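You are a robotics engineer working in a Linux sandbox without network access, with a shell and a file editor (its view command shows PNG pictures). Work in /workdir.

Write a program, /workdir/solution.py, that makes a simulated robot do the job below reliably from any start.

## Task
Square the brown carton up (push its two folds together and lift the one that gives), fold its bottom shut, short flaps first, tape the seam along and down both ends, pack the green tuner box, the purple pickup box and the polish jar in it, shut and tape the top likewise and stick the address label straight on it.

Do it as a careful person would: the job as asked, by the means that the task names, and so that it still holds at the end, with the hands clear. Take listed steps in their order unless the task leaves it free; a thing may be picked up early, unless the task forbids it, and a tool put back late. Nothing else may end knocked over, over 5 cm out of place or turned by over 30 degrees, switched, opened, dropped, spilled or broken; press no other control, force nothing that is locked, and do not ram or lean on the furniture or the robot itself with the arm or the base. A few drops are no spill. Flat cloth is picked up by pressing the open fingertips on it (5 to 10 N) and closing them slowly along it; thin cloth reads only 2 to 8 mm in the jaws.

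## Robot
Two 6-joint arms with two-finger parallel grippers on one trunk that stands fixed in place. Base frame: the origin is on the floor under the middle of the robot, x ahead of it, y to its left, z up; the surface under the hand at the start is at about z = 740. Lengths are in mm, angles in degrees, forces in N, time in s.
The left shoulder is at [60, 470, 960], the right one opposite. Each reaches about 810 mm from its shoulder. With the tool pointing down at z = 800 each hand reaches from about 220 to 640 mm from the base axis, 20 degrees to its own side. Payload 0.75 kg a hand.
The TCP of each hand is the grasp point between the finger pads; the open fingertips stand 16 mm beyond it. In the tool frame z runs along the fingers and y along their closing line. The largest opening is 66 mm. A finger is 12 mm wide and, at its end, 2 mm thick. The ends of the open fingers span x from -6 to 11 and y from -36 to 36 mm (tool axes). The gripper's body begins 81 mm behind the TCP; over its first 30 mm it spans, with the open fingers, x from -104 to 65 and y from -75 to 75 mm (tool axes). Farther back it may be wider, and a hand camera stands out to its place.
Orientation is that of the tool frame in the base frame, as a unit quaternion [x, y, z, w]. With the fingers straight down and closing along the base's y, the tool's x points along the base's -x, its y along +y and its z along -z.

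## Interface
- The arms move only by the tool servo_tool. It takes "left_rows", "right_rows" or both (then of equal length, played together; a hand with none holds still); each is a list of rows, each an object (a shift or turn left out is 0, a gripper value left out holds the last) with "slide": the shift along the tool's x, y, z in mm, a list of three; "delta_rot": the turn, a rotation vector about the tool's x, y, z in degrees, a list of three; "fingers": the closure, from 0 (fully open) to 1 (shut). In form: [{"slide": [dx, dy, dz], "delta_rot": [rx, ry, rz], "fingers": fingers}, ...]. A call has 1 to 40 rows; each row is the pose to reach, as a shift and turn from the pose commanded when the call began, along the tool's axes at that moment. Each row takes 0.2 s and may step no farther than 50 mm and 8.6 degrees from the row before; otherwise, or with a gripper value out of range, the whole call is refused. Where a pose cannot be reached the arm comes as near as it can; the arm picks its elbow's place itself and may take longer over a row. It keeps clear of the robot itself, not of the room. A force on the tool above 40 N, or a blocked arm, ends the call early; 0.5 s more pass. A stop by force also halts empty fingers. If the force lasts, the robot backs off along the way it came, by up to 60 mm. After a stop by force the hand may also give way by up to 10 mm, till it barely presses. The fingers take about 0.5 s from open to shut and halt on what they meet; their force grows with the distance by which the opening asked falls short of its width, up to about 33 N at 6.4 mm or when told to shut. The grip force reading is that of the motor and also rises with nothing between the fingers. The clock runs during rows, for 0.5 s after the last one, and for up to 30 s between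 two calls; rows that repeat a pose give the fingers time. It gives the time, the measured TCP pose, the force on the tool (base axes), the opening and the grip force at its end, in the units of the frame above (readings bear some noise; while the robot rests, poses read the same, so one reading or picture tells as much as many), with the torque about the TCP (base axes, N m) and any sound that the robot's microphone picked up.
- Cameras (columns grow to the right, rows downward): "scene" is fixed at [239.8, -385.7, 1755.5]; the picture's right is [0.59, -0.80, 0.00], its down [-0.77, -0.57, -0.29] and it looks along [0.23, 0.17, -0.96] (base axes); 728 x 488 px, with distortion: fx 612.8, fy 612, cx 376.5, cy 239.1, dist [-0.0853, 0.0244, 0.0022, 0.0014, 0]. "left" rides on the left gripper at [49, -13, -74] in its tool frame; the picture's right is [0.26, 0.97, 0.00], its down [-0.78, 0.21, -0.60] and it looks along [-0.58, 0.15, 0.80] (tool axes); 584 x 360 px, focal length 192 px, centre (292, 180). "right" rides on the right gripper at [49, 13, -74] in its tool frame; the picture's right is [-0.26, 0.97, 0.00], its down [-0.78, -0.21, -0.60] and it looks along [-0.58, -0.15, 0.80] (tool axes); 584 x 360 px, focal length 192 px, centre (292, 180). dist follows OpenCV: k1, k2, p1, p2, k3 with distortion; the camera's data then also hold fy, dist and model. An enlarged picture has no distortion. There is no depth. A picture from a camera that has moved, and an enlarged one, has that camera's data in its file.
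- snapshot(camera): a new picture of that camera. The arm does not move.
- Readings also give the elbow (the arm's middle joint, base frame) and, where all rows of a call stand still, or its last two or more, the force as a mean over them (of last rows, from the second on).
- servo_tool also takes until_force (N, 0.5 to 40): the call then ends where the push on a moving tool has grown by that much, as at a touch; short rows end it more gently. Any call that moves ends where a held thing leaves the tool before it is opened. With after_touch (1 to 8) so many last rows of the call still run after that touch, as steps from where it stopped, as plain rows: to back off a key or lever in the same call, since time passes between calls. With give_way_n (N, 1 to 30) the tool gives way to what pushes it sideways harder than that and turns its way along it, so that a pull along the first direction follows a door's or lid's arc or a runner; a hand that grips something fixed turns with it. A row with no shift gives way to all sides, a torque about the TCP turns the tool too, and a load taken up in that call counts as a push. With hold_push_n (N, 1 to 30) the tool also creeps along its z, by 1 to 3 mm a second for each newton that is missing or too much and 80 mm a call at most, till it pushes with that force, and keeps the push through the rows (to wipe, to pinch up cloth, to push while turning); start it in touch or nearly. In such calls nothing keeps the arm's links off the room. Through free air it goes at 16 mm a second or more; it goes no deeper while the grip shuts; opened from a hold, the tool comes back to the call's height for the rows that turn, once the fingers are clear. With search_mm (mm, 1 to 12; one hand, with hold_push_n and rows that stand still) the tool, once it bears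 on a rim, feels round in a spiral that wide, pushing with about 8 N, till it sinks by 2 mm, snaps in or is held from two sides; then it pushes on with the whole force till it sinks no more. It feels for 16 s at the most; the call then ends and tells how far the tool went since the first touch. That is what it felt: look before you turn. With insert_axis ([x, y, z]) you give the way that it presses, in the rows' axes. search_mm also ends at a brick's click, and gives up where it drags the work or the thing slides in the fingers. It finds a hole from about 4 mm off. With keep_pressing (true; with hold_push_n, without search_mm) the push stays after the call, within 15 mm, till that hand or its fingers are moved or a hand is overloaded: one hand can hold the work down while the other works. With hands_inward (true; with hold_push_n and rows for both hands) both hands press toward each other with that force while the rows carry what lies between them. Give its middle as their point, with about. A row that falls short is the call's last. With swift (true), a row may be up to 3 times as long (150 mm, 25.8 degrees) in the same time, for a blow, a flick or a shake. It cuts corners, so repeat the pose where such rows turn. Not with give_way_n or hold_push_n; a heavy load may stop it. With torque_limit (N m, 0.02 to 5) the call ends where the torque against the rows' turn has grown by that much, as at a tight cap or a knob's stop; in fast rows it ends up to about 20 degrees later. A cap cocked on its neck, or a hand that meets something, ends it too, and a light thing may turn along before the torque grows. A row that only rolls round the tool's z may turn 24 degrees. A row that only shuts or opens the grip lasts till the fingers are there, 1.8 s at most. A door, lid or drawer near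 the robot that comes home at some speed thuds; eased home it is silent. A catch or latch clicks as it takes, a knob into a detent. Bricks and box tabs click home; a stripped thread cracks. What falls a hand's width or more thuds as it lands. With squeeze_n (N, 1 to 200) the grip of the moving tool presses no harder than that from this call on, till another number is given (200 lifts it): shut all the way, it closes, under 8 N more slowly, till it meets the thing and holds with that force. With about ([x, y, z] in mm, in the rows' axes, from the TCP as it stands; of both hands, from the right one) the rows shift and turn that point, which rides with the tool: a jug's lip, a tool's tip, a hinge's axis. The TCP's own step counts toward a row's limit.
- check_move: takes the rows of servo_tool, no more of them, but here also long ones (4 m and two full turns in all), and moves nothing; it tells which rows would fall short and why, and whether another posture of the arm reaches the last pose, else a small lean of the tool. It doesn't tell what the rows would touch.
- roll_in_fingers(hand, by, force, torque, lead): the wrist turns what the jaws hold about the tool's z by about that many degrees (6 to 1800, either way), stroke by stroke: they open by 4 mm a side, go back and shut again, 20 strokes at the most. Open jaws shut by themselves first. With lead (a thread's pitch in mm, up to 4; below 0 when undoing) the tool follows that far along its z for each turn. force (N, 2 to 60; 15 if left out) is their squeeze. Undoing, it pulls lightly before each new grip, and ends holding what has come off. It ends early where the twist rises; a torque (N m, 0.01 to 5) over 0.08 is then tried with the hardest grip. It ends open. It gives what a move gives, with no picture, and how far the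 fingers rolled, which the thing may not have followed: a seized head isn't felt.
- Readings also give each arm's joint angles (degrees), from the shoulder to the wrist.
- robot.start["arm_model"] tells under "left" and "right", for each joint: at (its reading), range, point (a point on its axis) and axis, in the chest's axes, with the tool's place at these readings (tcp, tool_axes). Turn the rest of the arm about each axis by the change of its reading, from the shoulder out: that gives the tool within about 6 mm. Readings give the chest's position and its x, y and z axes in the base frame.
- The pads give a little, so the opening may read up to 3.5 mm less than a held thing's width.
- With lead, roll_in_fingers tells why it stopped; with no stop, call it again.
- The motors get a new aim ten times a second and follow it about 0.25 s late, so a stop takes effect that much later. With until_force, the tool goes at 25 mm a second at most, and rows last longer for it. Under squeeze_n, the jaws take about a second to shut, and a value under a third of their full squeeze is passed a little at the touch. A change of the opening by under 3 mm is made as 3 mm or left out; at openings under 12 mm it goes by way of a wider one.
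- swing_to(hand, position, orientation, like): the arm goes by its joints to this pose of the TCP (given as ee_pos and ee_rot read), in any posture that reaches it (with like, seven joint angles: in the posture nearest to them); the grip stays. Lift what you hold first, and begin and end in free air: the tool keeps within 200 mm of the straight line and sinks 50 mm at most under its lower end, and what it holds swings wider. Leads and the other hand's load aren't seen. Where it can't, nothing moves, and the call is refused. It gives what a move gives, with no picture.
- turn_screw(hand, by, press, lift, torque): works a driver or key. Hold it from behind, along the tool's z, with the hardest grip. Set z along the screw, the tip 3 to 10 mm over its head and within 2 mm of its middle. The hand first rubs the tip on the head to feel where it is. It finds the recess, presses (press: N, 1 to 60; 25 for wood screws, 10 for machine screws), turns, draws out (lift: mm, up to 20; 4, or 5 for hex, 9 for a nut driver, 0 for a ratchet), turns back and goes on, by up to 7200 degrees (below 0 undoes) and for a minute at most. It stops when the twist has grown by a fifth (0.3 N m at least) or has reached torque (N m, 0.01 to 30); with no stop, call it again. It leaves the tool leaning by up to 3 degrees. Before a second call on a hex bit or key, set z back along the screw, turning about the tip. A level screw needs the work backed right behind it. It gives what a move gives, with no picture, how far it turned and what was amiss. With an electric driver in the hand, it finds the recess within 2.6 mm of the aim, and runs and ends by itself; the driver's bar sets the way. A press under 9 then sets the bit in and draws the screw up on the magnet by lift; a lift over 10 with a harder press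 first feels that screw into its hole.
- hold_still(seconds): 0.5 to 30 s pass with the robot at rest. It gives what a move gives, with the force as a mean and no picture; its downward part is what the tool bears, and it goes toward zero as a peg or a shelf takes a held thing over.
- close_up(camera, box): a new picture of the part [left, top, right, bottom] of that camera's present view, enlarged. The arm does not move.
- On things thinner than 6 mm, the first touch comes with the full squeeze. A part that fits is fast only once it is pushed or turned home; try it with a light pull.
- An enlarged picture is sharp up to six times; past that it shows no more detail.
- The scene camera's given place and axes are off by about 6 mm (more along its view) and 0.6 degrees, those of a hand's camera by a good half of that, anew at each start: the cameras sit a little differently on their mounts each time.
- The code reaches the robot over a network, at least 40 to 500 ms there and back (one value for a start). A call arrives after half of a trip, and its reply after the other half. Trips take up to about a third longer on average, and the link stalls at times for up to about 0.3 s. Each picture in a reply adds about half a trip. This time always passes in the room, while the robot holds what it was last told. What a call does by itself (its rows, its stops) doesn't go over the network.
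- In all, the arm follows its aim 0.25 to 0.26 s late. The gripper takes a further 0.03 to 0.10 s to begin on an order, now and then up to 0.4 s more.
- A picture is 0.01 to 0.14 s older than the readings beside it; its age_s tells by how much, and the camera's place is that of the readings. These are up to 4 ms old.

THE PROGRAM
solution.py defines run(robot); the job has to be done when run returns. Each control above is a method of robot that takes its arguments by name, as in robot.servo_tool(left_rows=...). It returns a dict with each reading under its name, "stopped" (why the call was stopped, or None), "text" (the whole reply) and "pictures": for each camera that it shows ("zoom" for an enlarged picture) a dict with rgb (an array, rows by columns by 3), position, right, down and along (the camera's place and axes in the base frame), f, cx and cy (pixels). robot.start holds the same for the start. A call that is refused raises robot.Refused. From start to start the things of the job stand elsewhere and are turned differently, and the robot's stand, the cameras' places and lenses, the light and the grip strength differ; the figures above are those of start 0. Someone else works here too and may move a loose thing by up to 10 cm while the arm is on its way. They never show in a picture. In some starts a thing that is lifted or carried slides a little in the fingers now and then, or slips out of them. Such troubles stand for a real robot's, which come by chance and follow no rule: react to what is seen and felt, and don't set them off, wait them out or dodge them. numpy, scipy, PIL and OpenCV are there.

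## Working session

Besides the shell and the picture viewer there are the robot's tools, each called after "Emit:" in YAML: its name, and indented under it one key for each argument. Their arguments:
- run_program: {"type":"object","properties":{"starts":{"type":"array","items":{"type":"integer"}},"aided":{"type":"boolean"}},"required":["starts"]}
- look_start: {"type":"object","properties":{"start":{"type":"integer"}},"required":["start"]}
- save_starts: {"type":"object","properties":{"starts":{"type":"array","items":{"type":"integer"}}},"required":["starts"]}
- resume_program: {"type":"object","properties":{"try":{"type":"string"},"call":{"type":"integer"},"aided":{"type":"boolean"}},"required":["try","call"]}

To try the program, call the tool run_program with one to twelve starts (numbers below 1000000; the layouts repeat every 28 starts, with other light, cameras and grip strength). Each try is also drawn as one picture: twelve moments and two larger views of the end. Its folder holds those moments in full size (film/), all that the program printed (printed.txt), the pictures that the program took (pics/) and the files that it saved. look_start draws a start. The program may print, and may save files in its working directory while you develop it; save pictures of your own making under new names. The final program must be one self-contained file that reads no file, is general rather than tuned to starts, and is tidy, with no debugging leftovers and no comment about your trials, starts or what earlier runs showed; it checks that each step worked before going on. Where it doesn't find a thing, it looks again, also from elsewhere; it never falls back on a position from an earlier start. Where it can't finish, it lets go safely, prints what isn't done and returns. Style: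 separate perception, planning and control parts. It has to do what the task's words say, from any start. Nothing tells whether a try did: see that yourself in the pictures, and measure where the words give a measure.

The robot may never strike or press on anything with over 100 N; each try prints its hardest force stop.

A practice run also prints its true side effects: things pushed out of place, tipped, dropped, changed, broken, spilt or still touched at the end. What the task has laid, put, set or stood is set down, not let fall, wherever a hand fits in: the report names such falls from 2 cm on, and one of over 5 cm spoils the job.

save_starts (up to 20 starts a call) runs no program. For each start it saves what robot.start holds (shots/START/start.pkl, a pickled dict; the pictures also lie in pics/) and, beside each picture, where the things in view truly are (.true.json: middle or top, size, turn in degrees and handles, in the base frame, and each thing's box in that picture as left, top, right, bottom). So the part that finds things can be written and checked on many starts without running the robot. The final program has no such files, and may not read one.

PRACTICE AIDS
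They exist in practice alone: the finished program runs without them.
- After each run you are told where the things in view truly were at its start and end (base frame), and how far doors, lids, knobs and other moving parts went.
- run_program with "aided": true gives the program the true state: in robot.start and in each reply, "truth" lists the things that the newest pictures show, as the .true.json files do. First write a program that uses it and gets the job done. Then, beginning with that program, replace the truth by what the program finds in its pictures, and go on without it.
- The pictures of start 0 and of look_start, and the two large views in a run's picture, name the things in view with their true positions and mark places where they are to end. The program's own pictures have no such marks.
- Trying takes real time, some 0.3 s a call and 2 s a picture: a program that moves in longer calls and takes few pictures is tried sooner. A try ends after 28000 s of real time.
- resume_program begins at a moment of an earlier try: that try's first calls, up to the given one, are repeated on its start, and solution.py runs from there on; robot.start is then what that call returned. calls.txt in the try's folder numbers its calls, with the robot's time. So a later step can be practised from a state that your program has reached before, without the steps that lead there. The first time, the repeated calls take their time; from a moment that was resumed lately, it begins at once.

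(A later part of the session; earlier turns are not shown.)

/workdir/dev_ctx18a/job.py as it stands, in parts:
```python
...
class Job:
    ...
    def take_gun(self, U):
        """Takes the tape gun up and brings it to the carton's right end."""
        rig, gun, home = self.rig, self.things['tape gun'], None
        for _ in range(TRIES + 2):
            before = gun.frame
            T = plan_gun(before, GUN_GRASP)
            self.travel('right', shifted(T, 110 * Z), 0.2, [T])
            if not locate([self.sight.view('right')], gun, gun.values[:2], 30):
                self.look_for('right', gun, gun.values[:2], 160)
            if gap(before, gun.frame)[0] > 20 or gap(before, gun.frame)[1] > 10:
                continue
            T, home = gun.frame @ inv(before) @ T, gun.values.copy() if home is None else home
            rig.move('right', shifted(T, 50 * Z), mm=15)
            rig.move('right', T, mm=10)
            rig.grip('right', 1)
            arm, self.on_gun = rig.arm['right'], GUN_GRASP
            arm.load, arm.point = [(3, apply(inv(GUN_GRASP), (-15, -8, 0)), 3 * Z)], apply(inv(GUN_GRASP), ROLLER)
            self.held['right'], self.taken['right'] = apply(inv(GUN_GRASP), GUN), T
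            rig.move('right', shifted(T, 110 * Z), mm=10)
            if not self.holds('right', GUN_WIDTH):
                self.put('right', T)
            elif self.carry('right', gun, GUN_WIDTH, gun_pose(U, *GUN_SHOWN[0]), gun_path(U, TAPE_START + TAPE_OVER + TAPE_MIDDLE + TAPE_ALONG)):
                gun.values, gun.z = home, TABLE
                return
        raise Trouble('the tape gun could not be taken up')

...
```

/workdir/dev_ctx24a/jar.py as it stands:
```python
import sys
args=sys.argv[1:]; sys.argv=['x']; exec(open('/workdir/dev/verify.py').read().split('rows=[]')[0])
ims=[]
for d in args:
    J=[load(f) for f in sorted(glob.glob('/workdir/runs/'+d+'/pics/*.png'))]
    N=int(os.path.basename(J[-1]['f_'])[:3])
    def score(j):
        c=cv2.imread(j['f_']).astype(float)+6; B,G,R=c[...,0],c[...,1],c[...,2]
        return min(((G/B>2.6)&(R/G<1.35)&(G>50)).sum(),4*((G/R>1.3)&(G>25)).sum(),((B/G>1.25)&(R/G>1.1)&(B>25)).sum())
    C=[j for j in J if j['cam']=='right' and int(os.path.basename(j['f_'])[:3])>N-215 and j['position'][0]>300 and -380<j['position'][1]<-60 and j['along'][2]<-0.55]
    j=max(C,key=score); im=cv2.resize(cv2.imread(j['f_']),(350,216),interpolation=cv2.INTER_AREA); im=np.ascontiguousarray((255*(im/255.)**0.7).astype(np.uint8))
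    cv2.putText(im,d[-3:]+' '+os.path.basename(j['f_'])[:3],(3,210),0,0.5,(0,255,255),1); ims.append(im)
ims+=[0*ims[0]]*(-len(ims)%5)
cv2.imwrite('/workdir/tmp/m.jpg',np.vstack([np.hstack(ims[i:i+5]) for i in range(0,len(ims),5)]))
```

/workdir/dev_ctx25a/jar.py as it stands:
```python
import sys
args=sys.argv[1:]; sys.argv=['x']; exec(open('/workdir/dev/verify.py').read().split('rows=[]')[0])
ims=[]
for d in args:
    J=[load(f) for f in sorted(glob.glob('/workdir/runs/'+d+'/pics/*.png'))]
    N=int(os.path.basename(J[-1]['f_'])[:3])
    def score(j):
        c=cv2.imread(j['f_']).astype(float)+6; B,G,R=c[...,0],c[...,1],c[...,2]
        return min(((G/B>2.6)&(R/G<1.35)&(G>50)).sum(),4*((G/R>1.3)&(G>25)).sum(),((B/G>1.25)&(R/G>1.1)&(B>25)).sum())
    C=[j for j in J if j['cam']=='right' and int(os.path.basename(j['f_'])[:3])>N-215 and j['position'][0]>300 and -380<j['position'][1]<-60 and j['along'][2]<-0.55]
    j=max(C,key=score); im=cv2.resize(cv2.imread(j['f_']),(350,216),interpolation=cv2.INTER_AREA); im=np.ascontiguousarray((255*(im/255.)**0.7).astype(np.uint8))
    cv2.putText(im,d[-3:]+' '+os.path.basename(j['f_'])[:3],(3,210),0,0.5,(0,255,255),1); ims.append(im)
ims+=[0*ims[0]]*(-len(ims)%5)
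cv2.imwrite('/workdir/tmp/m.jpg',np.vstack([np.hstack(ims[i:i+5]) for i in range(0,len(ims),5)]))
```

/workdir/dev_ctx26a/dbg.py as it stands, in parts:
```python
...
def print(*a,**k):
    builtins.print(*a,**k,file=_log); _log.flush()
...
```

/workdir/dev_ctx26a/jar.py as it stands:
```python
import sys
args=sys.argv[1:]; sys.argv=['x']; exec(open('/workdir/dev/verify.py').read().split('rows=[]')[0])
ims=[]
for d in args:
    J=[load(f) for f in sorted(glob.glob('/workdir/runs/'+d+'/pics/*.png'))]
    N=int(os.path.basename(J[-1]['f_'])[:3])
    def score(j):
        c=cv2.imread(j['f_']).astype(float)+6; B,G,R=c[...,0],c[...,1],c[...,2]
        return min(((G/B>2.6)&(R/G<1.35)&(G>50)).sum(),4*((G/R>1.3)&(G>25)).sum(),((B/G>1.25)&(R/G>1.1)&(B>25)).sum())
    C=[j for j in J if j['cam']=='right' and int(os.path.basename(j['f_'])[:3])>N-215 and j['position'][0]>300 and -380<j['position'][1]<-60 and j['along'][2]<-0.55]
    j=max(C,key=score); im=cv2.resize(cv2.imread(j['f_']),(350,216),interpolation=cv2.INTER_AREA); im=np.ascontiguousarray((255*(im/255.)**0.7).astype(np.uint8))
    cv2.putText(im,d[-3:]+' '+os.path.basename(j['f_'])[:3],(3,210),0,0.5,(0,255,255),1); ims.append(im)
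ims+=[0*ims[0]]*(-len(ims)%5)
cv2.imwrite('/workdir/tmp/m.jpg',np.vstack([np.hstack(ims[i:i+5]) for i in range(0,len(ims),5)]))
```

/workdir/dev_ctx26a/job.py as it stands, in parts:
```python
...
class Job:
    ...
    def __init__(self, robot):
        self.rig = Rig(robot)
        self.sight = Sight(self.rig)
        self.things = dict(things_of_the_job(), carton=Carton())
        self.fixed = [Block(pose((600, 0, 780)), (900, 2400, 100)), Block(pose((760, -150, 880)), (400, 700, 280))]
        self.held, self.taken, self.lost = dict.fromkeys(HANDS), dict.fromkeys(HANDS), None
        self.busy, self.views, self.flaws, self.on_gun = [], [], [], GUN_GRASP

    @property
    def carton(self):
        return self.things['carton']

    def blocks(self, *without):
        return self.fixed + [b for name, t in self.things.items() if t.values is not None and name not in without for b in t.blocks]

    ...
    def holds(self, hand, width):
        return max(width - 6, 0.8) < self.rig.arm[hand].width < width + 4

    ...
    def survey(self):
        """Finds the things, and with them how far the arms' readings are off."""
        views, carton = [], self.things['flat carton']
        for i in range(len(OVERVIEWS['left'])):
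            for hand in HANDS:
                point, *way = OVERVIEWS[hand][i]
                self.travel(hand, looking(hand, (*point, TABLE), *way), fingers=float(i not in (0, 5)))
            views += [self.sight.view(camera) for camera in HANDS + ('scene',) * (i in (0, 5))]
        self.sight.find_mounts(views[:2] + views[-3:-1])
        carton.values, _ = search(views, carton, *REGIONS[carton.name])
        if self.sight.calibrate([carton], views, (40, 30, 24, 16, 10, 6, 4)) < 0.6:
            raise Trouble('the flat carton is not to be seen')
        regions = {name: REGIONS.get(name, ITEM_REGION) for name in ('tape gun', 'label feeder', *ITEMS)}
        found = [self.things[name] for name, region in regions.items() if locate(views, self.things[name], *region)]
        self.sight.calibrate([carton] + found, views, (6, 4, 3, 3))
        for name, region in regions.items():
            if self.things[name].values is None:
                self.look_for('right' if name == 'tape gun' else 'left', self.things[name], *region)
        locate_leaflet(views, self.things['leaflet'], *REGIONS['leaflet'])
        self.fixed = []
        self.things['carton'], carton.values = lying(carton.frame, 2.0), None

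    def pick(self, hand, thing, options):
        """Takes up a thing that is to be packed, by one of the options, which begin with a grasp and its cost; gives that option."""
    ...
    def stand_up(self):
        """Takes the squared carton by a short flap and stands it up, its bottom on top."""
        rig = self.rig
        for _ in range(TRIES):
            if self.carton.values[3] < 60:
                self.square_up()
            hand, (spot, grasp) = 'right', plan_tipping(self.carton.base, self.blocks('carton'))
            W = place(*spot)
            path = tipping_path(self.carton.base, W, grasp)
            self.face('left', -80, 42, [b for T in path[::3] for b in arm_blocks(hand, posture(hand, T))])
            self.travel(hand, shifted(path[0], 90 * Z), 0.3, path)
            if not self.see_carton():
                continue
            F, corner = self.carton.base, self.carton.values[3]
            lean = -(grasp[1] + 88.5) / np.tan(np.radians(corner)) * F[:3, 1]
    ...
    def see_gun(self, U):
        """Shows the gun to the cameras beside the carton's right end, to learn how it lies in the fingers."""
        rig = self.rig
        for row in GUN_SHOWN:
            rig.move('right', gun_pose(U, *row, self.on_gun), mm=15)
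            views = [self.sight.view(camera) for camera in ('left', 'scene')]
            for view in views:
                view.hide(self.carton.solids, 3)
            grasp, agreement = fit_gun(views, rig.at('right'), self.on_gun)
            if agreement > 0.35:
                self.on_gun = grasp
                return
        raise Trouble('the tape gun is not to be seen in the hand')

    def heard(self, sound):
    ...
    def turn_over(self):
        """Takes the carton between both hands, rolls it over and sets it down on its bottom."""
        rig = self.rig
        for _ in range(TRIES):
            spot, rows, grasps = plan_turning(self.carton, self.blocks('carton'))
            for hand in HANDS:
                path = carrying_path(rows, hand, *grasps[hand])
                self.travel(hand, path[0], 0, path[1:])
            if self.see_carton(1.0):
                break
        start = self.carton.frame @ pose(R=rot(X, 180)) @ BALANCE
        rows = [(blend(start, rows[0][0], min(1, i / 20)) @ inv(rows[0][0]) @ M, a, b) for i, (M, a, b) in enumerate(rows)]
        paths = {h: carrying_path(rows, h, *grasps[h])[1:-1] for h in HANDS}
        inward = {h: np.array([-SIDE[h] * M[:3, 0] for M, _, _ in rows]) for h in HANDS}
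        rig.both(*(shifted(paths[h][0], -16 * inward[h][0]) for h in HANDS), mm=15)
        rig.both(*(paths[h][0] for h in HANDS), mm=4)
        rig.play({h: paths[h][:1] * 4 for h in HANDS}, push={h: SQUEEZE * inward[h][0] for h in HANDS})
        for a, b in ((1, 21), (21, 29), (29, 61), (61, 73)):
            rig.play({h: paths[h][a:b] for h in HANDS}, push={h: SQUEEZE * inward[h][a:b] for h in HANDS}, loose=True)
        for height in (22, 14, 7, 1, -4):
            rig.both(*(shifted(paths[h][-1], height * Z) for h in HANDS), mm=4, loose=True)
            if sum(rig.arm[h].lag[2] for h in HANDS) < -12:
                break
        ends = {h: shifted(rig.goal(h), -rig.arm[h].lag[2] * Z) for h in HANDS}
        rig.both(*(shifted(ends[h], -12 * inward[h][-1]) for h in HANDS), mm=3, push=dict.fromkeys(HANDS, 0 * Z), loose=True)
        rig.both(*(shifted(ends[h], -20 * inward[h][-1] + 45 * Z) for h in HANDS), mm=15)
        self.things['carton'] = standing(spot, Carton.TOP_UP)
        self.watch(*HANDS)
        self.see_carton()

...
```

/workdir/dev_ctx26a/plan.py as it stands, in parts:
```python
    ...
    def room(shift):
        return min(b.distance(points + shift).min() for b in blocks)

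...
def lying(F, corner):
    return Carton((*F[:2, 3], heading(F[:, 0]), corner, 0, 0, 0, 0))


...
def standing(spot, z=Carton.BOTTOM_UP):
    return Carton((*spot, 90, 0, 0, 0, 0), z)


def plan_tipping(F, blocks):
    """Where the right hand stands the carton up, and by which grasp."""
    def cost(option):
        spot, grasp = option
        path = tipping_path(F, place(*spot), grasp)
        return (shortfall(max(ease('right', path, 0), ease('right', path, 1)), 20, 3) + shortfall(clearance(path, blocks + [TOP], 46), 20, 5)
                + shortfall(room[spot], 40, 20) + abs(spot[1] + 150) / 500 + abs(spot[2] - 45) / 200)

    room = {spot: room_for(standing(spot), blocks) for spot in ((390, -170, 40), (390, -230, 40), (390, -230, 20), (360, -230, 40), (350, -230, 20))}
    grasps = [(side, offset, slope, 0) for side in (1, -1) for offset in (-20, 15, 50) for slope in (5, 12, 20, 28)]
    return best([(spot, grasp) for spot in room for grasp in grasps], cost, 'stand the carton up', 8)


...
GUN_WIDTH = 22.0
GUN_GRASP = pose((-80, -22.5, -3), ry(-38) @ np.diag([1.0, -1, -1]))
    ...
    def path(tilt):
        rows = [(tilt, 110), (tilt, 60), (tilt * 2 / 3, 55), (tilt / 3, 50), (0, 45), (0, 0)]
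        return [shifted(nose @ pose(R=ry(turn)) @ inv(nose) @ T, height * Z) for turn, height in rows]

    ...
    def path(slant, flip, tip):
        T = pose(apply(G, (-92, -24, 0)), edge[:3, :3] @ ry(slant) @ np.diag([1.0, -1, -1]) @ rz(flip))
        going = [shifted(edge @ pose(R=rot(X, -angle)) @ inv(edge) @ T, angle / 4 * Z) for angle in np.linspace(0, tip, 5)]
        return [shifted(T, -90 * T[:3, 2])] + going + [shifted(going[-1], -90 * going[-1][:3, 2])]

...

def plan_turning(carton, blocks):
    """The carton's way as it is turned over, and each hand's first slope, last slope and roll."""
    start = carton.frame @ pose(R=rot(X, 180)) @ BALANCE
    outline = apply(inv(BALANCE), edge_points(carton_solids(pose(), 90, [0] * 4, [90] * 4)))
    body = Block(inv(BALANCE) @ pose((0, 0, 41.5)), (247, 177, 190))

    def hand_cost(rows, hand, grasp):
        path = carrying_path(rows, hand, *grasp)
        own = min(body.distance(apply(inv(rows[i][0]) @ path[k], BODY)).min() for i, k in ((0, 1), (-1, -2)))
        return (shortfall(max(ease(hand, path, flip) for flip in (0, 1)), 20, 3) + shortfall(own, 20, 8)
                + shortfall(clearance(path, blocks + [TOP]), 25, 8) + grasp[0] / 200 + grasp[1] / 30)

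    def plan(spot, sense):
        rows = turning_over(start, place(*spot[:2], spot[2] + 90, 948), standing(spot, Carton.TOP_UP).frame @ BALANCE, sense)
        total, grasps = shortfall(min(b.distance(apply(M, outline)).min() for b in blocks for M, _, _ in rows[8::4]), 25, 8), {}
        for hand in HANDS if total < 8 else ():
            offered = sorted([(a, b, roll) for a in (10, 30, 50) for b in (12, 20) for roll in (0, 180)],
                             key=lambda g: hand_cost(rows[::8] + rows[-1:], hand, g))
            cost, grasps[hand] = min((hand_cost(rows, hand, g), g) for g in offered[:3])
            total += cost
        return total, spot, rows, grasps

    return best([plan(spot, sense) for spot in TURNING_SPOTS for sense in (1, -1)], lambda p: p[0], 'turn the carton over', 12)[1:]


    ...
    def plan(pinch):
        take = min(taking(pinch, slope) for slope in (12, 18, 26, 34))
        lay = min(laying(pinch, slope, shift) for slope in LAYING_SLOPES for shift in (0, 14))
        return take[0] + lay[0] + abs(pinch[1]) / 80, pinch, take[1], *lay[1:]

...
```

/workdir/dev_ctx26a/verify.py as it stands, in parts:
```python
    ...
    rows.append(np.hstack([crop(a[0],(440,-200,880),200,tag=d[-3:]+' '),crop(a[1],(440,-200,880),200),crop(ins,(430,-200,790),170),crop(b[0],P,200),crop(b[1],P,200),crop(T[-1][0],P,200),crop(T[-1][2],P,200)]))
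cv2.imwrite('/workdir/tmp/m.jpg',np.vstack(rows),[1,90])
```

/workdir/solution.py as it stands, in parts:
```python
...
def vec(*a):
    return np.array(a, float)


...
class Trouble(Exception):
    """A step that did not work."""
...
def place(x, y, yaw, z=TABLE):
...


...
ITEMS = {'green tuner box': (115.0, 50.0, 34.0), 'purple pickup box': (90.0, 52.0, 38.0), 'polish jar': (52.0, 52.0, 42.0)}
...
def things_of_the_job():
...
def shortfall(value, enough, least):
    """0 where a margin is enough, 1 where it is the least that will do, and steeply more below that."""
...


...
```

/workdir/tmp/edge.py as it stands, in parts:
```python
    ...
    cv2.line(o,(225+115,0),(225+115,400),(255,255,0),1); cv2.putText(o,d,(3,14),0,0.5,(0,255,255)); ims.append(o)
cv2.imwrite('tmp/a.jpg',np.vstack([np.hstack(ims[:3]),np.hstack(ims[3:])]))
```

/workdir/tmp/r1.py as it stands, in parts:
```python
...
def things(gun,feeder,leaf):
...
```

```bash
cd /workdir && python3 - <<'E'
def ed(f,*pairs):
    s=open(f).read()
    for a,b in pairs:
        assert s.count(a)==1,(a,s.count(a)); s=s.replace(a,b)
    open(f,'w').write(s)
ed('dev/plan.py',
 ('def plan_tipping(F, blocks):\n','def overhang_cost(spot, edge):\n    """What it costs to stand the carton near the table\'s edge, which lies at this x at the farthest."""\n    return shortfall(spot[0] - edge, 42, 20)\n\n\ndef plan_tipping(F, blocks, edge):\n'),
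 ('+ shortfall(room[spot], 40, 20) + abs(spot[1] + 150) / 500 + abs(spot[2] - 45) / 200)','+ shortfall(room[spot], 40, 20) + overhang_cost(spot, edge) + abs(spot[1] + 150) / 500 + abs(spot[2] - 45) / 200)'),
 ('def plan_turning(carton, blocks):','def plan_turning(carton, blocks, edge):'),
 ('        return total, spot, rows, grasps\n','        return total + overhang_cost(spot, edge), spot, rows, grasps\n'))
ed('dev/job.py',
 ("plan_tipping(self.carton.base, self.blocks('carton'))","plan_tipping(self.carton.base, self.blocks('carton'), self.edge)"),
 ("plan_turning(self.carton, self.blocks('carton'))","plan_turning(self.carton, self.blocks('carton'), self.edge)"),
 ("        self.busy, self.views, self.flaws, self.on_gun = [], [], [], GUN_GRASP\n","        self.busy, self.views, self.flaws, self.on_gun, self.edge = [], [], [], GUN_GRASP, None\n"),
 ("        self.things['carton'], carton.values = lying(carton.frame, 2.0), None\n","        self.things['carton'], carton.values = lying(carton.frame, 2.0), None\n        self.edge = min(np.vstack(self.carton.solids)[:, 0].min(), *(self.things[name].values[0] - 15 for name in ITEMS))\n"),
 ("        raise Trouble('the tape gun is not to be seen in the hand')\n","        if not self.holds('right', GUN_WIDTH):\n            raise Trouble('the tape gun is not in the hand')\n"),
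 ('to learn how it lies in the fingers."""','to learn how it lies in the fingers.\n\n        Where no view is clear but the fingers hold it, it counts as lying as it was taken: the roller feels for the wall anyway.\n        """'))
E
./final.py && diff final_115.py solution.py; grep -n 'plan_tipping(\|plan_turning(' solution.py
for d in runs/117_*; do echo $d $(stat -c %y $d/pics/$(ls $d/pics | head -1) $d/film.png | cut -c12-19); done
timeout 25 python3 - <<'E'
import sys; sys.path.insert(0,'/workdir')
from solution import *
T=things_of_the_job(); T=dict(T); T['tape gun'].values=vec(560,-480,10); T['leaflet'].values=vec(860,-150,0)
B=T['tape gun'].blocks+T['leaflet'].blocks; c=lying(place(480,-110,5),80); print(np.vstack(lying(place(492,-70,5),2.0).solids)[:,0].min())
for e in (250,352): print(e,plan_tipping(c.base,B,e))
print(plan_turning(standing((420,-180,37)),B,352)[0])
E
```

```text
2912 lines
1151c1151,1156
< def plan_tipping(F, blocks):
---
> def overhang_cost(spot, edge):
>     """What it costs to stand the carton near the table's edge, which lies at this x at the farthest."""
>     return shortfall(spot[0] - edge, 42, 20)
> 
> 
> def plan_tipping(F, blocks, edge):
1157c1162
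<                 + shortfall(room[spot], 40, 20) + abs(spot[1] + 150) / 500 + abs(spot[2] - 45) / 200)
---
>                 + shortfall(room[spot], 40, 20) + overhang_cost(spot, edge) + abs(spot[1] + 150) / 500 + abs(spot[2] - 45) / 200)
1518c1523
< def plan_turning(carton, blocks):
---
> def plan_turning(carton, blocks, edge):
1538c1543
<         return total, spot, rows, grasps
---
>         return total + overhang_cost(spot, edge), spot, rows, grasps
1841c1846
<         self.busy, self.views, self.flaws, self.on_gun = [], [], [], GUN_GRASP
---
>         self.busy, self.views, self.flaws, self.on_gun, self.edge = [], [], [], GUN_GRASP, None
1945a1951
>         self.edge = min(np.vstack(self.carton.solids)[:, 0].min(), *(self.things[name].values[0] - 15 for name in ITEMS))
2196c2202
<             hand, (spot, grasp) = 'right', plan_tipping(self.carton.base, self.blocks('carton'))
---
>             hand, (spot, grasp) = 'right', plan_tipping(self.carton.base, self.blocks('carton'), self.edge)
2576c2582,2585
<         """Shows the gun to the cameras beside the carton's right end, to learn how it lies in the fingers."""
---
>         """Shows the gun to the cameras beside the carton's right end, to learn how it lies in the fingers.
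> 
>         Where no view is clear but the fingers hold it, it counts as lying as it was taken: the roller feels for the wall anyway.
>         """
2587c2596,2597
<         raise Trouble('the tape gun is not to be seen in the hand')
---
>         if not self.holds('right', GUN_WIDTH):
>             raise Trouble('the tape gun is not in the hand')
2734c2744
<             spot, rows, grasps = plan_turning(self.carton, self.blocks('carton'))
---
>             spot, rows, grasps = plan_turning(self.carton, self.blocks('carton'), self.edge)
1156:def plan_tipping(F, blocks, edge):
1523:def plan_turning(carton, blocks, edge):
2202:            hand, (spot, grasp) = 'right', plan_tipping(self.carton.base, self.blocks('carton'), self.edge)
2744:            spot, rows, grasps = plan_turning(self.carton, self.blocks('carton'), self.edge)
runs/117_start425 00:00:00 00:00:00
runs/117_start426 00:00:00 00:00:00
runs/117_start427 00:00:00 00:00:00
runs/117_start428 00:00:00 00:00:00
runs/117_start429 00:00:00 00:00:00
runs/117_start430 00:00:00 00:00:00
runs/117_start431 00:00:00 00:00:00
runs/117_start432 00:00:00 00:00:00
runs/117_start433 00:00:00 00:00:00
runs/117_start434 00:00:00 00:00:00
runs/117_start435 00:00:00 00:00:00
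runs/117_start436 00:00:00 00:00:00
345.69146819487923
250 ((390, -170, 40), (1, 50, 5, 0))
352 ((390, -170, 40), (1, 50, 5, 0))
(390, -140, 12)
```

Emit:
run_program:
  starts: [453,459,463,437,438,439]

```text
start 453: the program ran to its end; ended at 462 s after 266 calls; force stops 0; side effects: pc pickup is still touched; pc tuners is still touched; pc polish is still touched; picture: runs/118_start453/film.png
truly, at the start (base frame, mm): brown carton middle [491.0, -70.0, 742.0], turned -85.0 degrees; green tuner box middle [544.0, 180.0, 757.0], turned -90.0 degrees; brown carton inside top [447.0, -73.0, 828.0], turned -85.0 degrees; purple pickup box middle [436.0, 155.0, 759.0], turned -22.0 degrees; polish jar middle [483.0, 323.0, 761.0], turned -119.0 degrees; address label middle [605.0, 245.0, 815.0], turned -111.0 degrees; brown carton left bottom flap middle [399.0, -42.0, 749.0], turned to 0.0 degrees (shut 90.0, open 0.0); brown carton front bottom flap middle [398.0, -77.0, 742.0], turned to 0.0 degrees (shut 90.0, open 0.0); brown carton left wall middle [488.0, -35.0, 749.0], turned to 2.0 degrees (shut 90.0, open 0.0); brown carton back bottom flap middle [412.0, -247.0, 752.0], turned to 0.0 degrees (shut 90.0, open 0.0); brown carton left top flap middle [578.0, -27.0, 749.0], turned to 0.0 degrees (shut 90.0, open 0.0); brown carton right bottom flap middle [418.0, -281.0, 745.0], turned to -0.0 degrees (shut 90.0, open 0.0); brown carton back wall middle [505.0, -239.0, 752.0], turned to 178.0 degrees (shut 90.0, open 0.0); brown carton front top flap middle [585.0, -62.0, 742.0], turned to 0.0 degrees (shut 90.0, open 0.0); label feeder middle [661.0, 224.0, 777.0], turned -111.0 degrees; brown carton right wall middle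 [508.0, -274.0, 745.0], turned to 2.0 degrees (shut 90.0, open 0.0)
truly, at the end (base frame, mm): brown carton middle [319.0, -248.0, 876.0], turned -62.0 degrees; green tuner box middle [4.0, 86.0, 850.0], turned 179.0 degrees; brown carton inside top [395.0, -206.0, 921.0], turned -62.0 degrees; purple pickup box middle [3.0, -80.0, 852.0], turned -1.0 degrees; polish jar middle [6.0, 3.0, 854.0], turned -119.0 degrees; brown carton right bottom flap middle [439.0, -287.0, 953.0], turned to 45.5 degrees (shut 90.0, open 0.0); brown carton back bottom flap middle [471.0, -166.0, 970.0], turned to 1.1 degrees (shut 90.0, open 0.0); brown carton front bottom flap middle [315.0, -250.0, 970.0], turned to -5.5 degrees (shut 90.0, open 0.0); brown carton left bottom flap middle [338.0, -99.0, 966.0], turned to -0.8 degrees (shut 90.0, open 0.0); brown carton right wall middle [454.0, -314.0, 876.0], turned to 89.8 degrees (shut 90.0, open 0.0); brown carton back wall middle [472.0, -165.0, 876.0], turned to 90.2 degrees (shut 90.0, open 0.0); brown carton left wall middle [338.0, -99.0, 876.0], turned to 89.8 degrees (shut 90.0, open 0.0); brown carton right top flap middle [454.0, -314.0, 787.0], turned to -0.0 degrees (shut 90.0, open 0.0); brown carton back top flap middle [471.0, -166.0, 783.0], turned to 1.1 degrees (shut 90.0, open 0.0); brown carton front top flap middle [319.0, -248.0, 783.0], turned to 0.0 degrees (shut 90.0, open 0.0); brown carton left top flap middle [338.0, -99.0, 787.0], turned to 0.0 degrees (shut 90.0, open 0.0)
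truly, parts that move: brown carton left bottom flap turns from 90 (shut) to 0 (open) degrees: 0 at the start, -0.8 to 3.9 on the way, -0.8 at the end; brown carton front bottom flap turns from 90 (shut) to 0 (open) degrees: 0 at the start, -13.4 to 2.3 on the way, -5.5 at the end; brown carton left wall turns from 90 (shut) to 0 (open) degrees: 2 at the start, 2 to 134.7 on the way, 89.8 at the end; brown carton back bottom flap turns from 90 (shut) to 0 (open) degrees: 0 at the start, -1.7 to 3.4 on the way, 1.1 at the end; brown carton left top flap turns from 90 (shut) to 0 (open) degrees: 0 at the start, 0 to 0 on the way, 0 at the end; brown carton right bottom flap turns from 90 (shut) to 0 (open) degrees: -0 at the start, -1 to 100 on the way, 45.5 at the end; brown carton back wall turns from 90 (shut) to 0 (open) degrees: 178 at the start, 45.3 to 178 on the way, 90.2 at the end; brown carton front top flap turns from 90 (shut) to 0 (open) degrees: 0 at the start, -0.3 to 1 on the way, 0 at the end
Not done: folding its bottom shut, taping its bottom, turning it over, packing, folding its top shut, taping its top, sticking the label on (the right flap could not be taken)

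start 459: the program ran to its end; ended at 1024 s after 573 calls; force stops 0; side effects: none; picture: runs/118_start459/film.png
truly, at the start (base frame, mm): brown carton middle [445.0, -15.0, 742.0], turned -90.0 degrees; green tuner box middle [423.0, 272.0, 757.0], turned 80.0 degrees; brown carton inside top [400.0, -15.0, 828.0], turned -90.0 degrees; purple pickup box middle [306.0, 156.0, 759.0], turned -14.0 degrees; polish jar middle [314.0, 400.0, 761.0], turned 41.0 degrees; address label middle [516.0, 225.0, 815.0], turned -90.0 degrees; brown carton left bottom flap middle [355.0, 20.0, 749.0], turned to 0.0 degrees (shut 90.0, open 0.0); brown carton front bottom flap middle [351.0, -15.0, 742.0], turned to 0.0 degrees (shut 90.0, open 0.0); brown carton left wall middle [445.0, 20.0, 749.0], turned to 2.0 degrees (shut 90.0, open 0.0); brown carton back bottom flap middle [351.0, -185.0, 752.0], turned to 0.0 degrees (shut 90.0, open 0.0); label feeder middle [576.0, 225.0, 777.0], turned -90.0 degrees; brown carton back wall middle [445.0, -185.0, 752.0], turned to 178.0 degrees (shut 90.0, open 0.0); brown carton left top flap middle [535.0, 20.0, 749.0], turned to 0.0 degrees (shut 90.0, open 0.0); brown carton front top flap middle [539.0, -15.0, 742.0], turned to 0.0 degrees (shut 90.0, open 0.0); brown carton back top flap middle [539.0, -185.0, 752.0], turned to 0.0 degrees (shut 90.0, open 0.0)
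truly, at the end (base frame, mm): brown carton middle [508.0, -144.0, 792.0], turned -48.0 degrees; address label middle [474.0, -172.0, 845.0], turned -139.0 degrees; brown carton left top flap middle [391.0, -143.0, 839.0], turned to 89.9 degrees (shut 90.0, open 0.0); red tape gun middle [478.0, -431.0, 769.0], turned 18.0 degrees; brown carton left wall middle [362.0, -111.0, 792.0], turned to 90.0 degrees (shut 90.0, open 0.0); brown carton right top flap middle [496.0, -260.0, 839.0], turned to 89.9 degrees (shut 90.0, open 0.0); brown carton front top flap middle [476.0, -172.0, 843.0], turned to 90.2 degrees (shut 90.0, open 0.0); brown carton back top flap middle [411.0, -230.0, 843.0], turned to 90.0 degrees (shut 90.0, open 0.0); brown carton back wall middle [379.0, -259.0, 792.0], turned to 90.0 degrees (shut 90.0, open 0.0); brown carton right wall middle [525.0, -292.0, 792.0], turned to 90.0 degrees (shut 90.0, open 0.0); label feeder middle [576.0, 225.0, 777.0], turned -90.0 degrees
truly, parts that move: brown carton left bottom flap turns from 90 (shut) to 0 (open) degrees: 0 at the start, 0 to 110.3 on the way, 89.7 at the end; brown carton front bottom flap turns from 90 (shut) to 0 (open) degrees: 0 at the start, -1 to 90.3 on the way, 90 at the end; brown carton left wall turns from 90 (shut) to 0 (open) degrees: 2 at the start, 2 to 135 on the way, 90 at the end; brown carton back bottom flap turns from 90 (shut) to 0 (open) degrees: 0 at the start, -1.8 to 90.3 on the way, 90 at the end; brown carton back wall turns from 90 (shut) to 0 (open) degrees: 178 at the start, 45 to 178 on the way, 90 at the end; brown carton left top flap turns from 90 (shut) to 0 (open) degrees: 0 at the start, 0 to 101.5 on the way, 89.9 at the end; brown carton front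 top flap turns from 90 (shut) to 0 (open) degrees: 0 at the start, -1.4 to 90.3 on the way, 90.2 at the end; brown carton back top flap turns from 90 (shut) to 0 (open) degrees: 0 at the start, -1 to 90.3 on the way, 90 at the end
The carton is packed, taped and labelled.

start 463: the program ran to its end; ended at 1239 s after 585 calls; force stops 0; side effects: none; picture: runs/118_start463/film.png
truly, at the start (base frame, mm): brown carton middle [414.0, -246.0, 742.0], turned -96.0 degrees; green tuner box middle [419.0, 111.0, 757.0], turned 177.0 degrees; brown carton inside top [370.0, -242.0, 828.0], turned -96.0 degrees; purple pickup box middle [357.0, 2.0, 759.0], turned -67.0 degrees; polish jar middle [462.0, 228.0, 761.0], turned -57.0 degrees; address label middle [528.0, 30.0, 815.0], turned -75.0 degrees; label feeder middle [586.0, 45.0, 777.0], turned -75.0 degrees; brown carton left bottom flap middle [328.0, -202.0, 749.0], turned to 0.0 degrees (shut 90.0, open 0.0); brown carton left wall middle [418.0, -211.0, 749.0], turned to 2.0 degrees (shut 90.0, open 0.0); brown carton front bottom flap middle [321.0, -237.0, 742.0], turned to 0.0 degrees (shut 90.0, open 0.0); brown carton left top flap middle [507.0, -220.0, 749.0], turned to 0.0 degrees (shut 90.0, open 0.0); brown carton front top flap middle [508.0, -255.0, 742.0], turned to 0.0 degrees (shut 90.0, open 0.0); brown carton back bottom flap middle [305.0, -406.0, 752.0], turned to 0.0 degrees (shut 90.0, open 0.0); brown carton back wall middle [398.0, -415.0, 752.0], turned to 178.0 degrees (shut 90.0, open 0.0); brown carton back top flap middle [491.0, -424.0, 752.0], turned to 0.0 degrees (shut 90.0, open 0.0); leaflet middle [716.0, -349.0, 873.0], turned -100.0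 degrees
truly, at the end (base frame, mm): brown carton middle [501.0, -161.0, 792.0], turned -56.0 degrees; address label middle [458.0, -177.0, 845.0], turned -148.0 degrees; brown carton left top flap middle [385.0, -144.0, 839.0], turned to 90.0 degrees (shut 90.0, open 0.0); brown carton right top flap middle [474.0, -274.0, 839.0], turned to 90.0 degrees (shut 90.0, open 0.0); brown carton left wall middle [361.0, -108.0, 792.0], turned to 90.1 degrees (shut 90.0, open 0.0); brown carton back top flap middle [393.0, -233.0, 843.0], turned to 90.0 degrees (shut 90.0, open 0.0); brown carton right wall middle [498.0, -310.0, 792.0], turned to 90.1 degrees (shut 90.0, open 0.0); brown carton front top flap middle [466.0, -185.0, 843.0], turned to 90.2 degrees (shut 90.0, open 0.0); label feeder middle [586.0, 45.0, 777.0], turned -75.0 degrees; brown carton back wall middle [357.0, -258.0, 792.0], turned to 89.9 degrees (shut 90.0, open 0.0); red tape gun middle [510.0, -682.0, 769.0], turned -7.0 degrees; leaflet middle [717.0, -349.0, 873.0], turned -100.0 degrees
truly, parts that move: brown carton left bottom flap turns from 90 (shut) to 0 (open) degrees: 0 at the start, -0.7 to 110.3 on the way, 89.7 at the end; brown carton left wall turns from 90 (shut) to 0 (open) degrees: 2 at the start, 2 to 135 on the way, 90.1 at the end; brown carton front bottom flap turns from 90 (shut) to 0 (open) degrees: 0 at the start, -1.1 to 90.3 on the way, 90 at the end; brown carton left top flap turns from 90 (shut) to 0 (open) degrees: 0 at the start, -3.9 to 102.2 on the way, 90 at the end; brown carton front top flap turns from 90 (shut) to 0 (open) degrees: 0 at the start, -0.8 to 90.3 on the way, 90.2 at the end; brown carton back bottom flap turns from 90 (shut) to 0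 (open) degrees: 0 at the start, -1.5 to 90.3 on the way, 90 at the end; brown carton back wall turns from 90 (shut) to 0 (open) degrees: 178 at the start, 45 to 178 on the way, 89.9 at the end; brown carton back top flap turns from 90 (shut) to 0 (open) degrees: 0 at the start, -2.2 to 90.3 on the way, 90 at the end
The carton is packed, taped and labelled.

start 437: the program ran to its end; ended at 929 s after 527 calls; force stops 0; side effects: pc gun on the floor; picture: runs/118_start437/film.png
truly, at the start (base frame, mm): brown carton middle [484.0, -184.0, 742.0], turned -91.0 degrees; green tuner box middle [493.0, 34.0, 757.0], turned -144.0 degrees; brown carton inside top [440.0, -184.0, 828.0], turned -91.0 degrees; purple pickup box middle [368.0, 47.0, 759.0], turned 74.0 degrees; polish jar middle [376.0, 154.0, 761.0], turned -52.0 degrees; address label middle [585.0, 106.0, 815.0], turned -91.0 degrees; brown carton left bottom flap middle [395.0, -148.0, 749.0], turned to 0.0 degrees (shut 90.0, open 0.0); brown carton front bottom flap middle [391.0, -183.0, 742.0], turned to 0.0 degrees (shut 90.0, open 0.0); brown carton left wall middle [485.0, -149.0, 749.0], turned to 2.0 degrees (shut 90.0, open 0.0); brown carton back bottom flap middle [387.0, -352.0, 752.0], turned to 0.0 degrees (shut 90.0, open 0.0); brown carton back wall middle [481.0, -354.0, 752.0], turned to 178.0 degrees (shut 90.0, open 0.0); brown carton right bottom flap middle [391.0, -388.0, 745.0], turned to -0.0 degrees (shut 90.0, open 0.0); brown carton left top flap middle [575.0, -151.0, 749.0], turned to 0.0 degrees (shut 90.0, open 0.0); brown carton right wall middle [481.0, -390.0, 745.0], turned to 2.0 degrees (shut 90.0, open 0.0); brown carton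 front top flap middle [578.0, -186.0, 742.0], turned to 0.0 degrees (shut 90.0, open 0.0); brown carton back top flap middle [575.0, -356.0, 752.0], turned to 0.0 degrees (shut 90.0, open 0.0)
truly, at the end (base frame, mm): brown carton middle [502.0, -163.0, 792.0], turned -53.0 degrees; address label middle [585.0, 106.0, 815.0], turned -91.0 degrees; brown carton left top flap middle [385.0, -151.0, 841.0], turned to 87.9 degrees (shut 90.0, open 0.0); brown carton back top flap middle [389.0, -244.0, 869.0], turned to 52.4 degrees (shut 90.0, open 0.0); brown carton front top flap middle [475.0, -183.0, 869.0], turned to 52.5 degrees (shut 90.0, open 0.0); brown carton left wall middle [359.0, -116.0, 792.0], turned to 90.5 degrees (shut 90.0, open 0.0); brown carton back wall middle [362.0, -265.0, 792.0], turned to 89.5 degrees (shut 90.0, open 0.0); brown carton right top flap middle [479.0, -277.0, 841.0], turned to 87.9 degrees (shut 90.0, open 0.0); brown carton back bottom flap middle [396.0, -239.0, 742.0], turned to 90.0 degrees (shut 90.0, open 0.0); brown carton right wall middle [504.0, -312.0, 792.0], turned to 90.5 degrees (shut 90.0, open 0.0); label feeder middle [645.0, 105.0, 777.0], turned -91.0 degrees
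truly, parts that move: brown carton left bottom flap turns from 90 (shut) to 0 (open) degrees: 0 at the start, -2.4 to 115.3 on the way, 89.7 at the end; brown carton front bottom flap turns from 90 (shut) to 0 (open) degrees: 0 at the start, -1.5 to 90.3 on the way, 90 at the end; brown carton left wall turns from 90 (shut) to 0 (open) degrees: 2 at the start, 2 to 135 on the way, 90.5 at the end; brown carton back bottom flap turns from 90 (shut) to 0 (open) degrees: 0 at the start, -1.9 to 90.3 on the way, 90 at the end; brown carton back wall turns from 90 (shut) to 0 (open) degrees: 178 at the start, 45 to 178 on the way, 89.5 at the end; brown carton right bottom flap turns from 90 (shut) to 0 (open) degrees: -0 at the start, -0.8 to 114.8 on the way, 89.7 at the end; brown carton left top flap turns from 90 (shut) to 0 (open) degrees: 0 at the start, -2.3 to 102.5 on the way, 87.9 at the end; brown carton right wall turns from 90 (shut) to 0 (open) degrees: 2 at the start, 2 to 135 on the way, 90.5 at the end
Not done: putting the tape gun back (the tape gun is not to be seen); taping its top, sticking the label on (the tape gun is not to be seen)

start 438: the program ran to its end; ended at 1236 s after 579 calls; force stops 0; side effects: none; picture: runs/118_start438/film.png
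truly, at the start (base frame, mm): brown carton middle [384.0, -204.0, 742.0], turned -89.0 degrees; green tuner box middle [342.0, 198.0, 757.0], turned -109.0 degrees; brown carton inside top [340.0, -205.0, 828.0], turned -89.0 degrees; purple pickup box middle [303.0, -4.0, 759.0], turned 116.0 degrees; polish jar middle [432.0, 168.0, 761.0], turned 179.0 degrees; address label middle [392.0, 16.0, 815.0], turned -101.0 degrees; label feeder middle [451.0, 5.0, 777.0], turned -101.0 degrees; brown carton left wall middle [384.0, -169.0, 749.0], turned to 2.0 degrees (shut 90.0, open 0.0); brown carton left bottom flap middle [294.0, -170.0, 749.0], turned to 0.0 degrees (shut 90.0, open 0.0); brown carton front bottom flap middle [290.0, -205.0, 742.0], turned to 0.0 degrees (shut 90.0, open 0.0); brown carton back wall middle [387.0, -374.0, 752.0], turned to 178.0 degrees (shut 90.0, open 0.0); brown carton back bottom flap middle [293.0, -375.0, 752.0], turned to 0.0 degrees (shut 90.0, open 0.0); brown carton left top flap middle [473.0, -167.0, 749.0], turned to 0.0 degrees (shut 90.0, open 0.0); brown carton front top flap middle [478.0, -202.0, 742.0], turned to 0.0 degrees (shut 90.0, open 0.0); brown carton back top flap middle [481.0, -372.0, 752.0], turned to 0.0 degrees (shut 90.0, open 0.0); leaflet middle [698.0, -177.0, 873.0], turned -90.0 degrees
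truly, at the end (base frame, mm): brown carton middle [482.0, -179.0, 792.0], turned -57.0 degrees; address label middle [434.0, -193.0, 845.0], turned -147.0 degrees; label feeder middle [451.0, 5.0, 777.0], turned -101.0 degrees; brown carton left top flap middle [368.0, -162.0, 839.0], turned to 89.9 degrees (shut 90.0, open 0.0); brown carton right top flap middle [453.0, -294.0, 839.0], turned to 89.9 degrees (shut 90.0, open 0.0); brown carton left wall middle [343.0, -127.0, 792.0], turned to 89.1 degrees (shut 90.0, open 0.0); brown carton back top flap middle [375.0, -253.0, 843.0], turned to 90.0 degrees (shut 90.0, open 0.0); red tape gun middle [418.0, -662.0, 769.0], turned 11.0 degrees; brown carton right wall middle [478.0, -330.0, 792.0], turned to 89.1 degrees (shut 90.0, open 0.0); brown carton front top flap middle [446.0, -203.0, 843.0], turned to 90.2 degrees (shut 90.0, open 0.0); brown carton back wall middle [339.0, -277.0, 792.0], turned to 90.9 degrees (shut 90.0, open 0.0)
truly, parts that move: brown carton left wall turns from 90 (shut) to 0 (open) degrees: 2 at the start, 2 to 135 on the way, 89.1 at the end; brown carton left bottom flap turns from 90 (shut) to 0 (open) degrees: 0 at the start, -0.8 to 111.4 on the way, 89.7 at the end; brown carton front bottom flap turns from 90 (shut) to 0 (open) degrees: 0 at the start, -1.5 to 90.3 on the way, 90 at the end; brown carton back wall turns from 90 (shut) to 0 (open) degrees: 178 at the start, 45 to 178 on the way, 90.9 at the end; brown carton back bottom flap turns from 90 (shut) to 0 (open) degrees: 0 at the start, -1.4 to 90.3 on the way, 90 at the end; brown carton left top flap turns from 90 (shut) to 0 (open) degrees: 0 at the start, -0.2 to 102.5 on the way, 89.9 at the end; brown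 carton front top flap turns from 90 (shut) to 0 (open) degrees: 0 at the start, -2.4 to 90.3 on the way, 90.2 at the end; brown carton back top flap turns from 90 (shut) to 0 (open) degrees: 0 at the start, -1.5 to 90.3 on the way, 90 at the end
The carton is packed, taped and labelled.

start 439: the program ran to its end; ended at 1282 s after 579 calls; force stops 0; side effects: none; picture: runs/118_start439/film.png
truly, at the start (base frame, mm): brown carton middle [318.0, -164.0, 742.0], turned -70.0 degrees; green tuner box middle [387.0, 226.0, 757.0], turned 53.0 degrees; brown carton inside top [276.0, -179.0, 828.0], turned -70.0 degrees; purple pickup box middle [332.0, 44.0, 759.0], turned 92.0 degrees; polish jar middle [281.0, 309.0, 761.0], turned -52.0 degrees; address label middle [410.0, 50.0, 815.0], turned -73.0 degrees; label feeder middle [467.0, 68.0, 777.0], turned -73.0 degrees; brown carton left wall middle [305.0, -131.0, 749.0], turned to 2.0 degrees (shut 90.0, open 0.0); brown carton left top flap middle [390.0, -100.0, 749.0], turned to 0.0 degrees (shut 90.0, open 0.0); brown carton left bottom flap middle [221.0, -162.0, 749.0], turned to 0.0 degrees (shut 90.0, open 0.0); brown carton front top flap middle [406.0, -132.0, 742.0], turned to 0.0 degrees (shut 90.0, open 0.0); brown carton front bottom flap middle [229.0, -196.0, 742.0], turned to 0.0 degrees (shut 90.0, open 0.0); brown carton back wall middle [376.0, -324.0, 752.0], turned to 178.0 degrees (shut 90.0, open 0.0); brown carton back top flap middle [464.0, -291.0, 752.0], turned to 0.0 degrees (shut 90.0, open 0.0); brown carton back bottom flap middle [288.0, -356.0, 752.0], turned to 0.0 degrees (shut 90.0, open 0.0); leaflet middle [698.0, -129.0, 873.0],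 turned -102.0 degrees
truly, at the end (base frame, mm): brown carton middle [455.0, -130.0, 792.0], turned -49.0 degrees; address label middle [424.0, -157.0, 845.0], turned -139.0 degrees; brown carton left top flap middle [339.0, -127.0, 839.0], turned to 90.0 degrees (shut 90.0, open 0.0); label feeder middle [467.0, 68.0, 777.0], turned -73.0 degrees; brown carton right top flap middle [441.0, -247.0, 839.0], turned to 90.0 degrees (shut 90.0, open 0.0); brown carton back top flap middle [358.0, -216.0, 843.0], turned to 90.0 degrees (shut 90.0, open 0.0); brown carton left wall middle [310.0, -95.0, 792.0], turned to 89.4 degrees (shut 90.0, open 0.0); brown carton front top flap middle [423.0, -158.0, 843.0], turned to 90.2 degrees (shut 90.0, open 0.0); brown carton right wall middle [470.0, -279.0, 792.0], turned to 89.4 degrees (shut 90.0, open 0.0); brown carton back wall middle [325.0, -244.0, 792.0], turned to 90.6 degrees (shut 90.0, open 0.0); red tape gun middle [483.0, -616.0, 769.0], turned 16.0 degrees
truly, parts that move: brown carton left wall turns from 90 (shut) to 0 (open) degrees: 2 at the start, 2 to 135 on the way, 89.4 at the end; brown carton left top flap turns from 90 (shut) to 0 (open) degrees: 0 at the start, -0.3 to 102.5 on the way, 90 at the end; brown carton left bottom flap turns from 90 (shut) to 0 (open) degrees: 0 at the start, 0 to 111.6 on the way, 89.7 at the end; brown carton front top flap turns from 90 (shut) to 0 (open) degrees: 0 at the start, -1.5 to 90.3 on the way, 90.2 at the end; brown carton front bottom flap turns from 90 (shut) to 0 (open) degrees: 0 at the start, -0.6 to 90.3 on the way, 90 at the end; brown carton back wall turns from 90 (shut) to 0 (open) degrees: 178 at the start, 45 to 178 on the way, 90.6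 at the end; brown carton back top flap turns from 90 (shut) to 0 (open) degrees: 0 at the start, -0.5 to 90.3 on the way, 90 at the end; brown carton back bottom flap turns from 90 (shut) to 0 (open) degrees: 0 at the start, -1.4 to 90.3 on the way, 90 at the end
The carton is packed, taped and labelled.
```

```bash
cd /workdir; cp solution.py final_118.py; python3 dev/verify.py 118_start459 118_start463 118_start438 118_start439 && cp tmp/m.jpg tmp/v118.jpg; python3 dev/jar.py 118_start459 118_start463 118_start438 118_start439; python3 - <<'E'
import glob,cv2,numpy as np,os
a,b=cv2.imread('tmp/v118.jpg'),cv2.imread('tmp/m.jpg'); cv2.imwrite('tmp/v118.jpg',np.vstack([a,b[:,:a.shape[1]]]))
def sheet(sel,name,n=5):
    ims=[]
    for f in sel:
        im=cv2.resize(cv2.imread(f),(350,220),interpolation=cv2.INTER_AREA); im=np.ascontiguousarray((255*(im/255.)**0.8).astype(np.uint8))
        cv2.putText(im,f.split('/')[1][-3:]+' '+os.path.basename(f)[:5],(3,14),0,0.5,(0,255,255),1); ims.append(im)
    ims+=[0*ims[0]]*(-len(ims)%n)
    cv2.imwrite(name,np.vstack([np.hstack(ims[i:i+n]) for i in range(0,len(ims),n)]))
G=lambda s:sorted(glob.glob('runs/118_start%d/pics/*.png'%s))
num=lambda f:int(os.path.basename(f)[:3])
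sheet([f for f in G(453) if num(f)>150 and 'left' not in f][-25:],'tmp/a.jpg'); sheet([f for f in G(437) if 255<num(f)<360][:20],'tmp/b.jpg')
E
sed -n '/def take_flap/,/def pull_square/p;/def turn_flap/,/def press_down/p;/def close_flaps/,/def spot_gun/p' solution.py
```

```text
118_start459 ['312', '565']
118_start463 ['305', '578']
118_start438 ['317', '571']
118_start439 ['315', '569']
    def take_flap(self, hand, side, plan, start=FROM_ABOVE):
        """A hand comes from start and pinches an upright flap; plan gives the grasp and poses that are to follow. Gives the grasp."""
        rig = self.rig

        def on_it(away):
            H, angle = self.carton.hinge(side), self.carton.flap(side)
            return shifted(flap_pose(H, grasp, angle, angle), H[:3, :3] @ rot(X, -angle) @ (away * start))

        for _ in range(TRIES):
            grasp, then = plan()
            self.travel(hand, on_it(1), 0.3, then)
            if not self.see_carton():
                continue
            rig.move(hand, on_it(0.7), on_it(0), mm=12)
            rig.grip(hand, 1)
            if self.holds(hand, CARD):
                self.busy.append(hand)
                return grasp
            rig.grip(hand, 0.3)
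            rig.move(hand, on_it(1))
        raise Trouble('the %s flap could not be taken' % side)

    def leave_flap(self, hand, way=FROM_ABOVE):
        self.rig.grip(hand, 0.3, push={hand: 0 * Z})
        self.rig.move(hand, shifted(self.rig.goal(hand), way))
        self.busy.remove(hand)

    def take_right(self, spot, blocks=()):
        """The right hand takes the right flap and slides the carton by it to a spot, where it can fold it; gives the grasp."""
        there = standing(spot, self.carton.z)

        def moved():
            carton = Carton((*spot, *self.carton.values[3:]), self.carton.z)
            carton.values[:2] += 0.7 * (there.hinge('back') - carton.hinge('back'))[:2, 3]
            return carton

        def plan():
            grasp = best(SHORT_GRASPS, lambda g: short_fold_cost(there, g, self.blocks('carton') + list(blocks))
                         + strain('right', [flap_pose(c.hinge('right'), g, 0, 0, height=z) for c, z in ((self.carton, 135), (moved(), 62))]),
                         'fold the right flap', 8)
            return grasp, [flap_pose(c.hinge('right'), grasp, a, a) for c, a in ((moved(), 0), (there, 48))]

        self.watch('left')
        grasp = self.take_flap('right', 'right', plan)
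        self.rig.move('right', *(flap_pose(c.hinge('right'), grasp, 0, 0) for c in (self.carton, moved())), mm=6, deg=2)
        self.things['carton'] = moved()
        return grasp

    def spread(self, hand, side, grasp):
        """Bends a pinched long flap outward."""
        self.turn_flap(hand, self.carton.hinge(side), grasp, spreading(self.carton.flap(side)))
        self.carton.values[4 + SIDES.index(side)] = 0

    def open_flap(self, side):
        """Takes the lean out of a long flap."""
        hand, other = HANDS if side == 'back' else HANDS[::-1]
        if other not in self.busy:
            self.watch(other)
        self.spread(hand, side, self.take_flap(hand, side, lambda: plan_spreading(hand, self.carton, side, self.blocks('carton'))))
        self.leave_flap(hand)

    def pull_square(self, there, grasp, right):
    def turn_flap(self, hand, H, grasp, rows, **options):
        """Takes a hand on a flap through rows of flap angle, hand's turn, opening and height; with no opening it pinches."""
        return self.rig.play({hand: [flap_pose(H, grasp, *row) for row in rows]},
                             {hand: [1.0 if row[2] <= CARD else 1 - row[2] / 66 for row in rows]}, loose=True, **options)

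    def fold_right(self, grasp):
        """Bends the pinched right flap in, and pushes it on so far that it stays bent."""
        H = self.carton.hinge('right')
        self.turn_flap('right', H, grasp, [(a, a, CARD, 62) for a in np.linspace(0, 48, 9)] + fold_stages(48, SHORT_FOLD), push={'right': 0 * Z})
        self.rig.move('right', *(shifted(flap_pose(H, grasp, 90, 0, 56, 58), z * Z) for z in (0, 115)), mm=20)
        self.busy.remove('right')
        self.carton.values[6] = 50

    def press_down(self, hand, T, force, most, aside=0 * Z):
    def close_flaps(self):
        """Folds the upper flaps shut; where that goes wrong, lets them spring up and begins again."""
        for attempt in range(2):
            try:
                return self.fold_flaps(attempt > 0)
            except Trouble:
                self.let_go()
                self.watch(*HANDS)
                self.carton.values[4:] = 15
                self.see_carton(20.0, [Carton((*self.carton.values[:2], self.carton.values[2] + 90 - a, a, 15, 0, 15, 0), self.carton.z) for a in (70, 110)])
        self.fold_flaps(True)

    def fold_flaps(self, again):
        """Folds the short flaps and then the long ones; the left hand stays on the seam."""
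        rig, blocks = self.rig, self.blocks('carton')
        if self.carton.z == Carton.TOP_UP:
            self.open_flap('front')
        spot = plan_work(self.carton.z, blocks, self.carton.values[:2])
        there = standing(spot, self.carton.z)
        back, pin = best(BACK_GRASPS, lambda g: back_flap_cost(there, g, blocks), 'fold the back flap', 12), plan_pin(there, blocks)
        hold, way = best(FRONT_GRASPS, lambda g: front_flap_cost(there, g, blocks), 'fold the front flap', 12), plan_high_pinch(there, pin, blocks)
        grasp = self.take_right(spot, arm_blocks('left', posture('left', back_flap_path(there, back)[0]))[2:])
        self.pull_square(there, back, grasp)
        self.spread('left', 'back', back)
        self.fold_right(grasp)
        if again and self.carton.z == Carton.BOTTOM_UP:
            self.open_flap('front')
        self.take_flap('right', 'back', lambda: (best(BACK_HOLDS, lambda g: holding_cost(self.carton, g, blocks), 'hold the carton', 12), ()), FROM_NEAR)
        self.fold_left(back)
        self.leave_flap('right', FROM_NEAR)
        self.pin_right(pin)
        self.fold_long(self.hand_over(back, pin, way), way, hold)
        seam, clear = rig.goal('left'), rig.goal('right') @ pose(-35 * Z)
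        if rig.arm['left'].lag[2] < -3.5:
            rig.move('left', seam, push=-12 * Z)
        rig.move('right', shifted(rig.goal('right'), 2 * Z), push=0 * Z)
        rig.move('right', clear, shifted(clear, 60 * Z), mm=12)
        self.busy.remove('right')
        self.press_down('left', seam, 19, 22)

    def spot_gun(self, middle, distance, reach):
```

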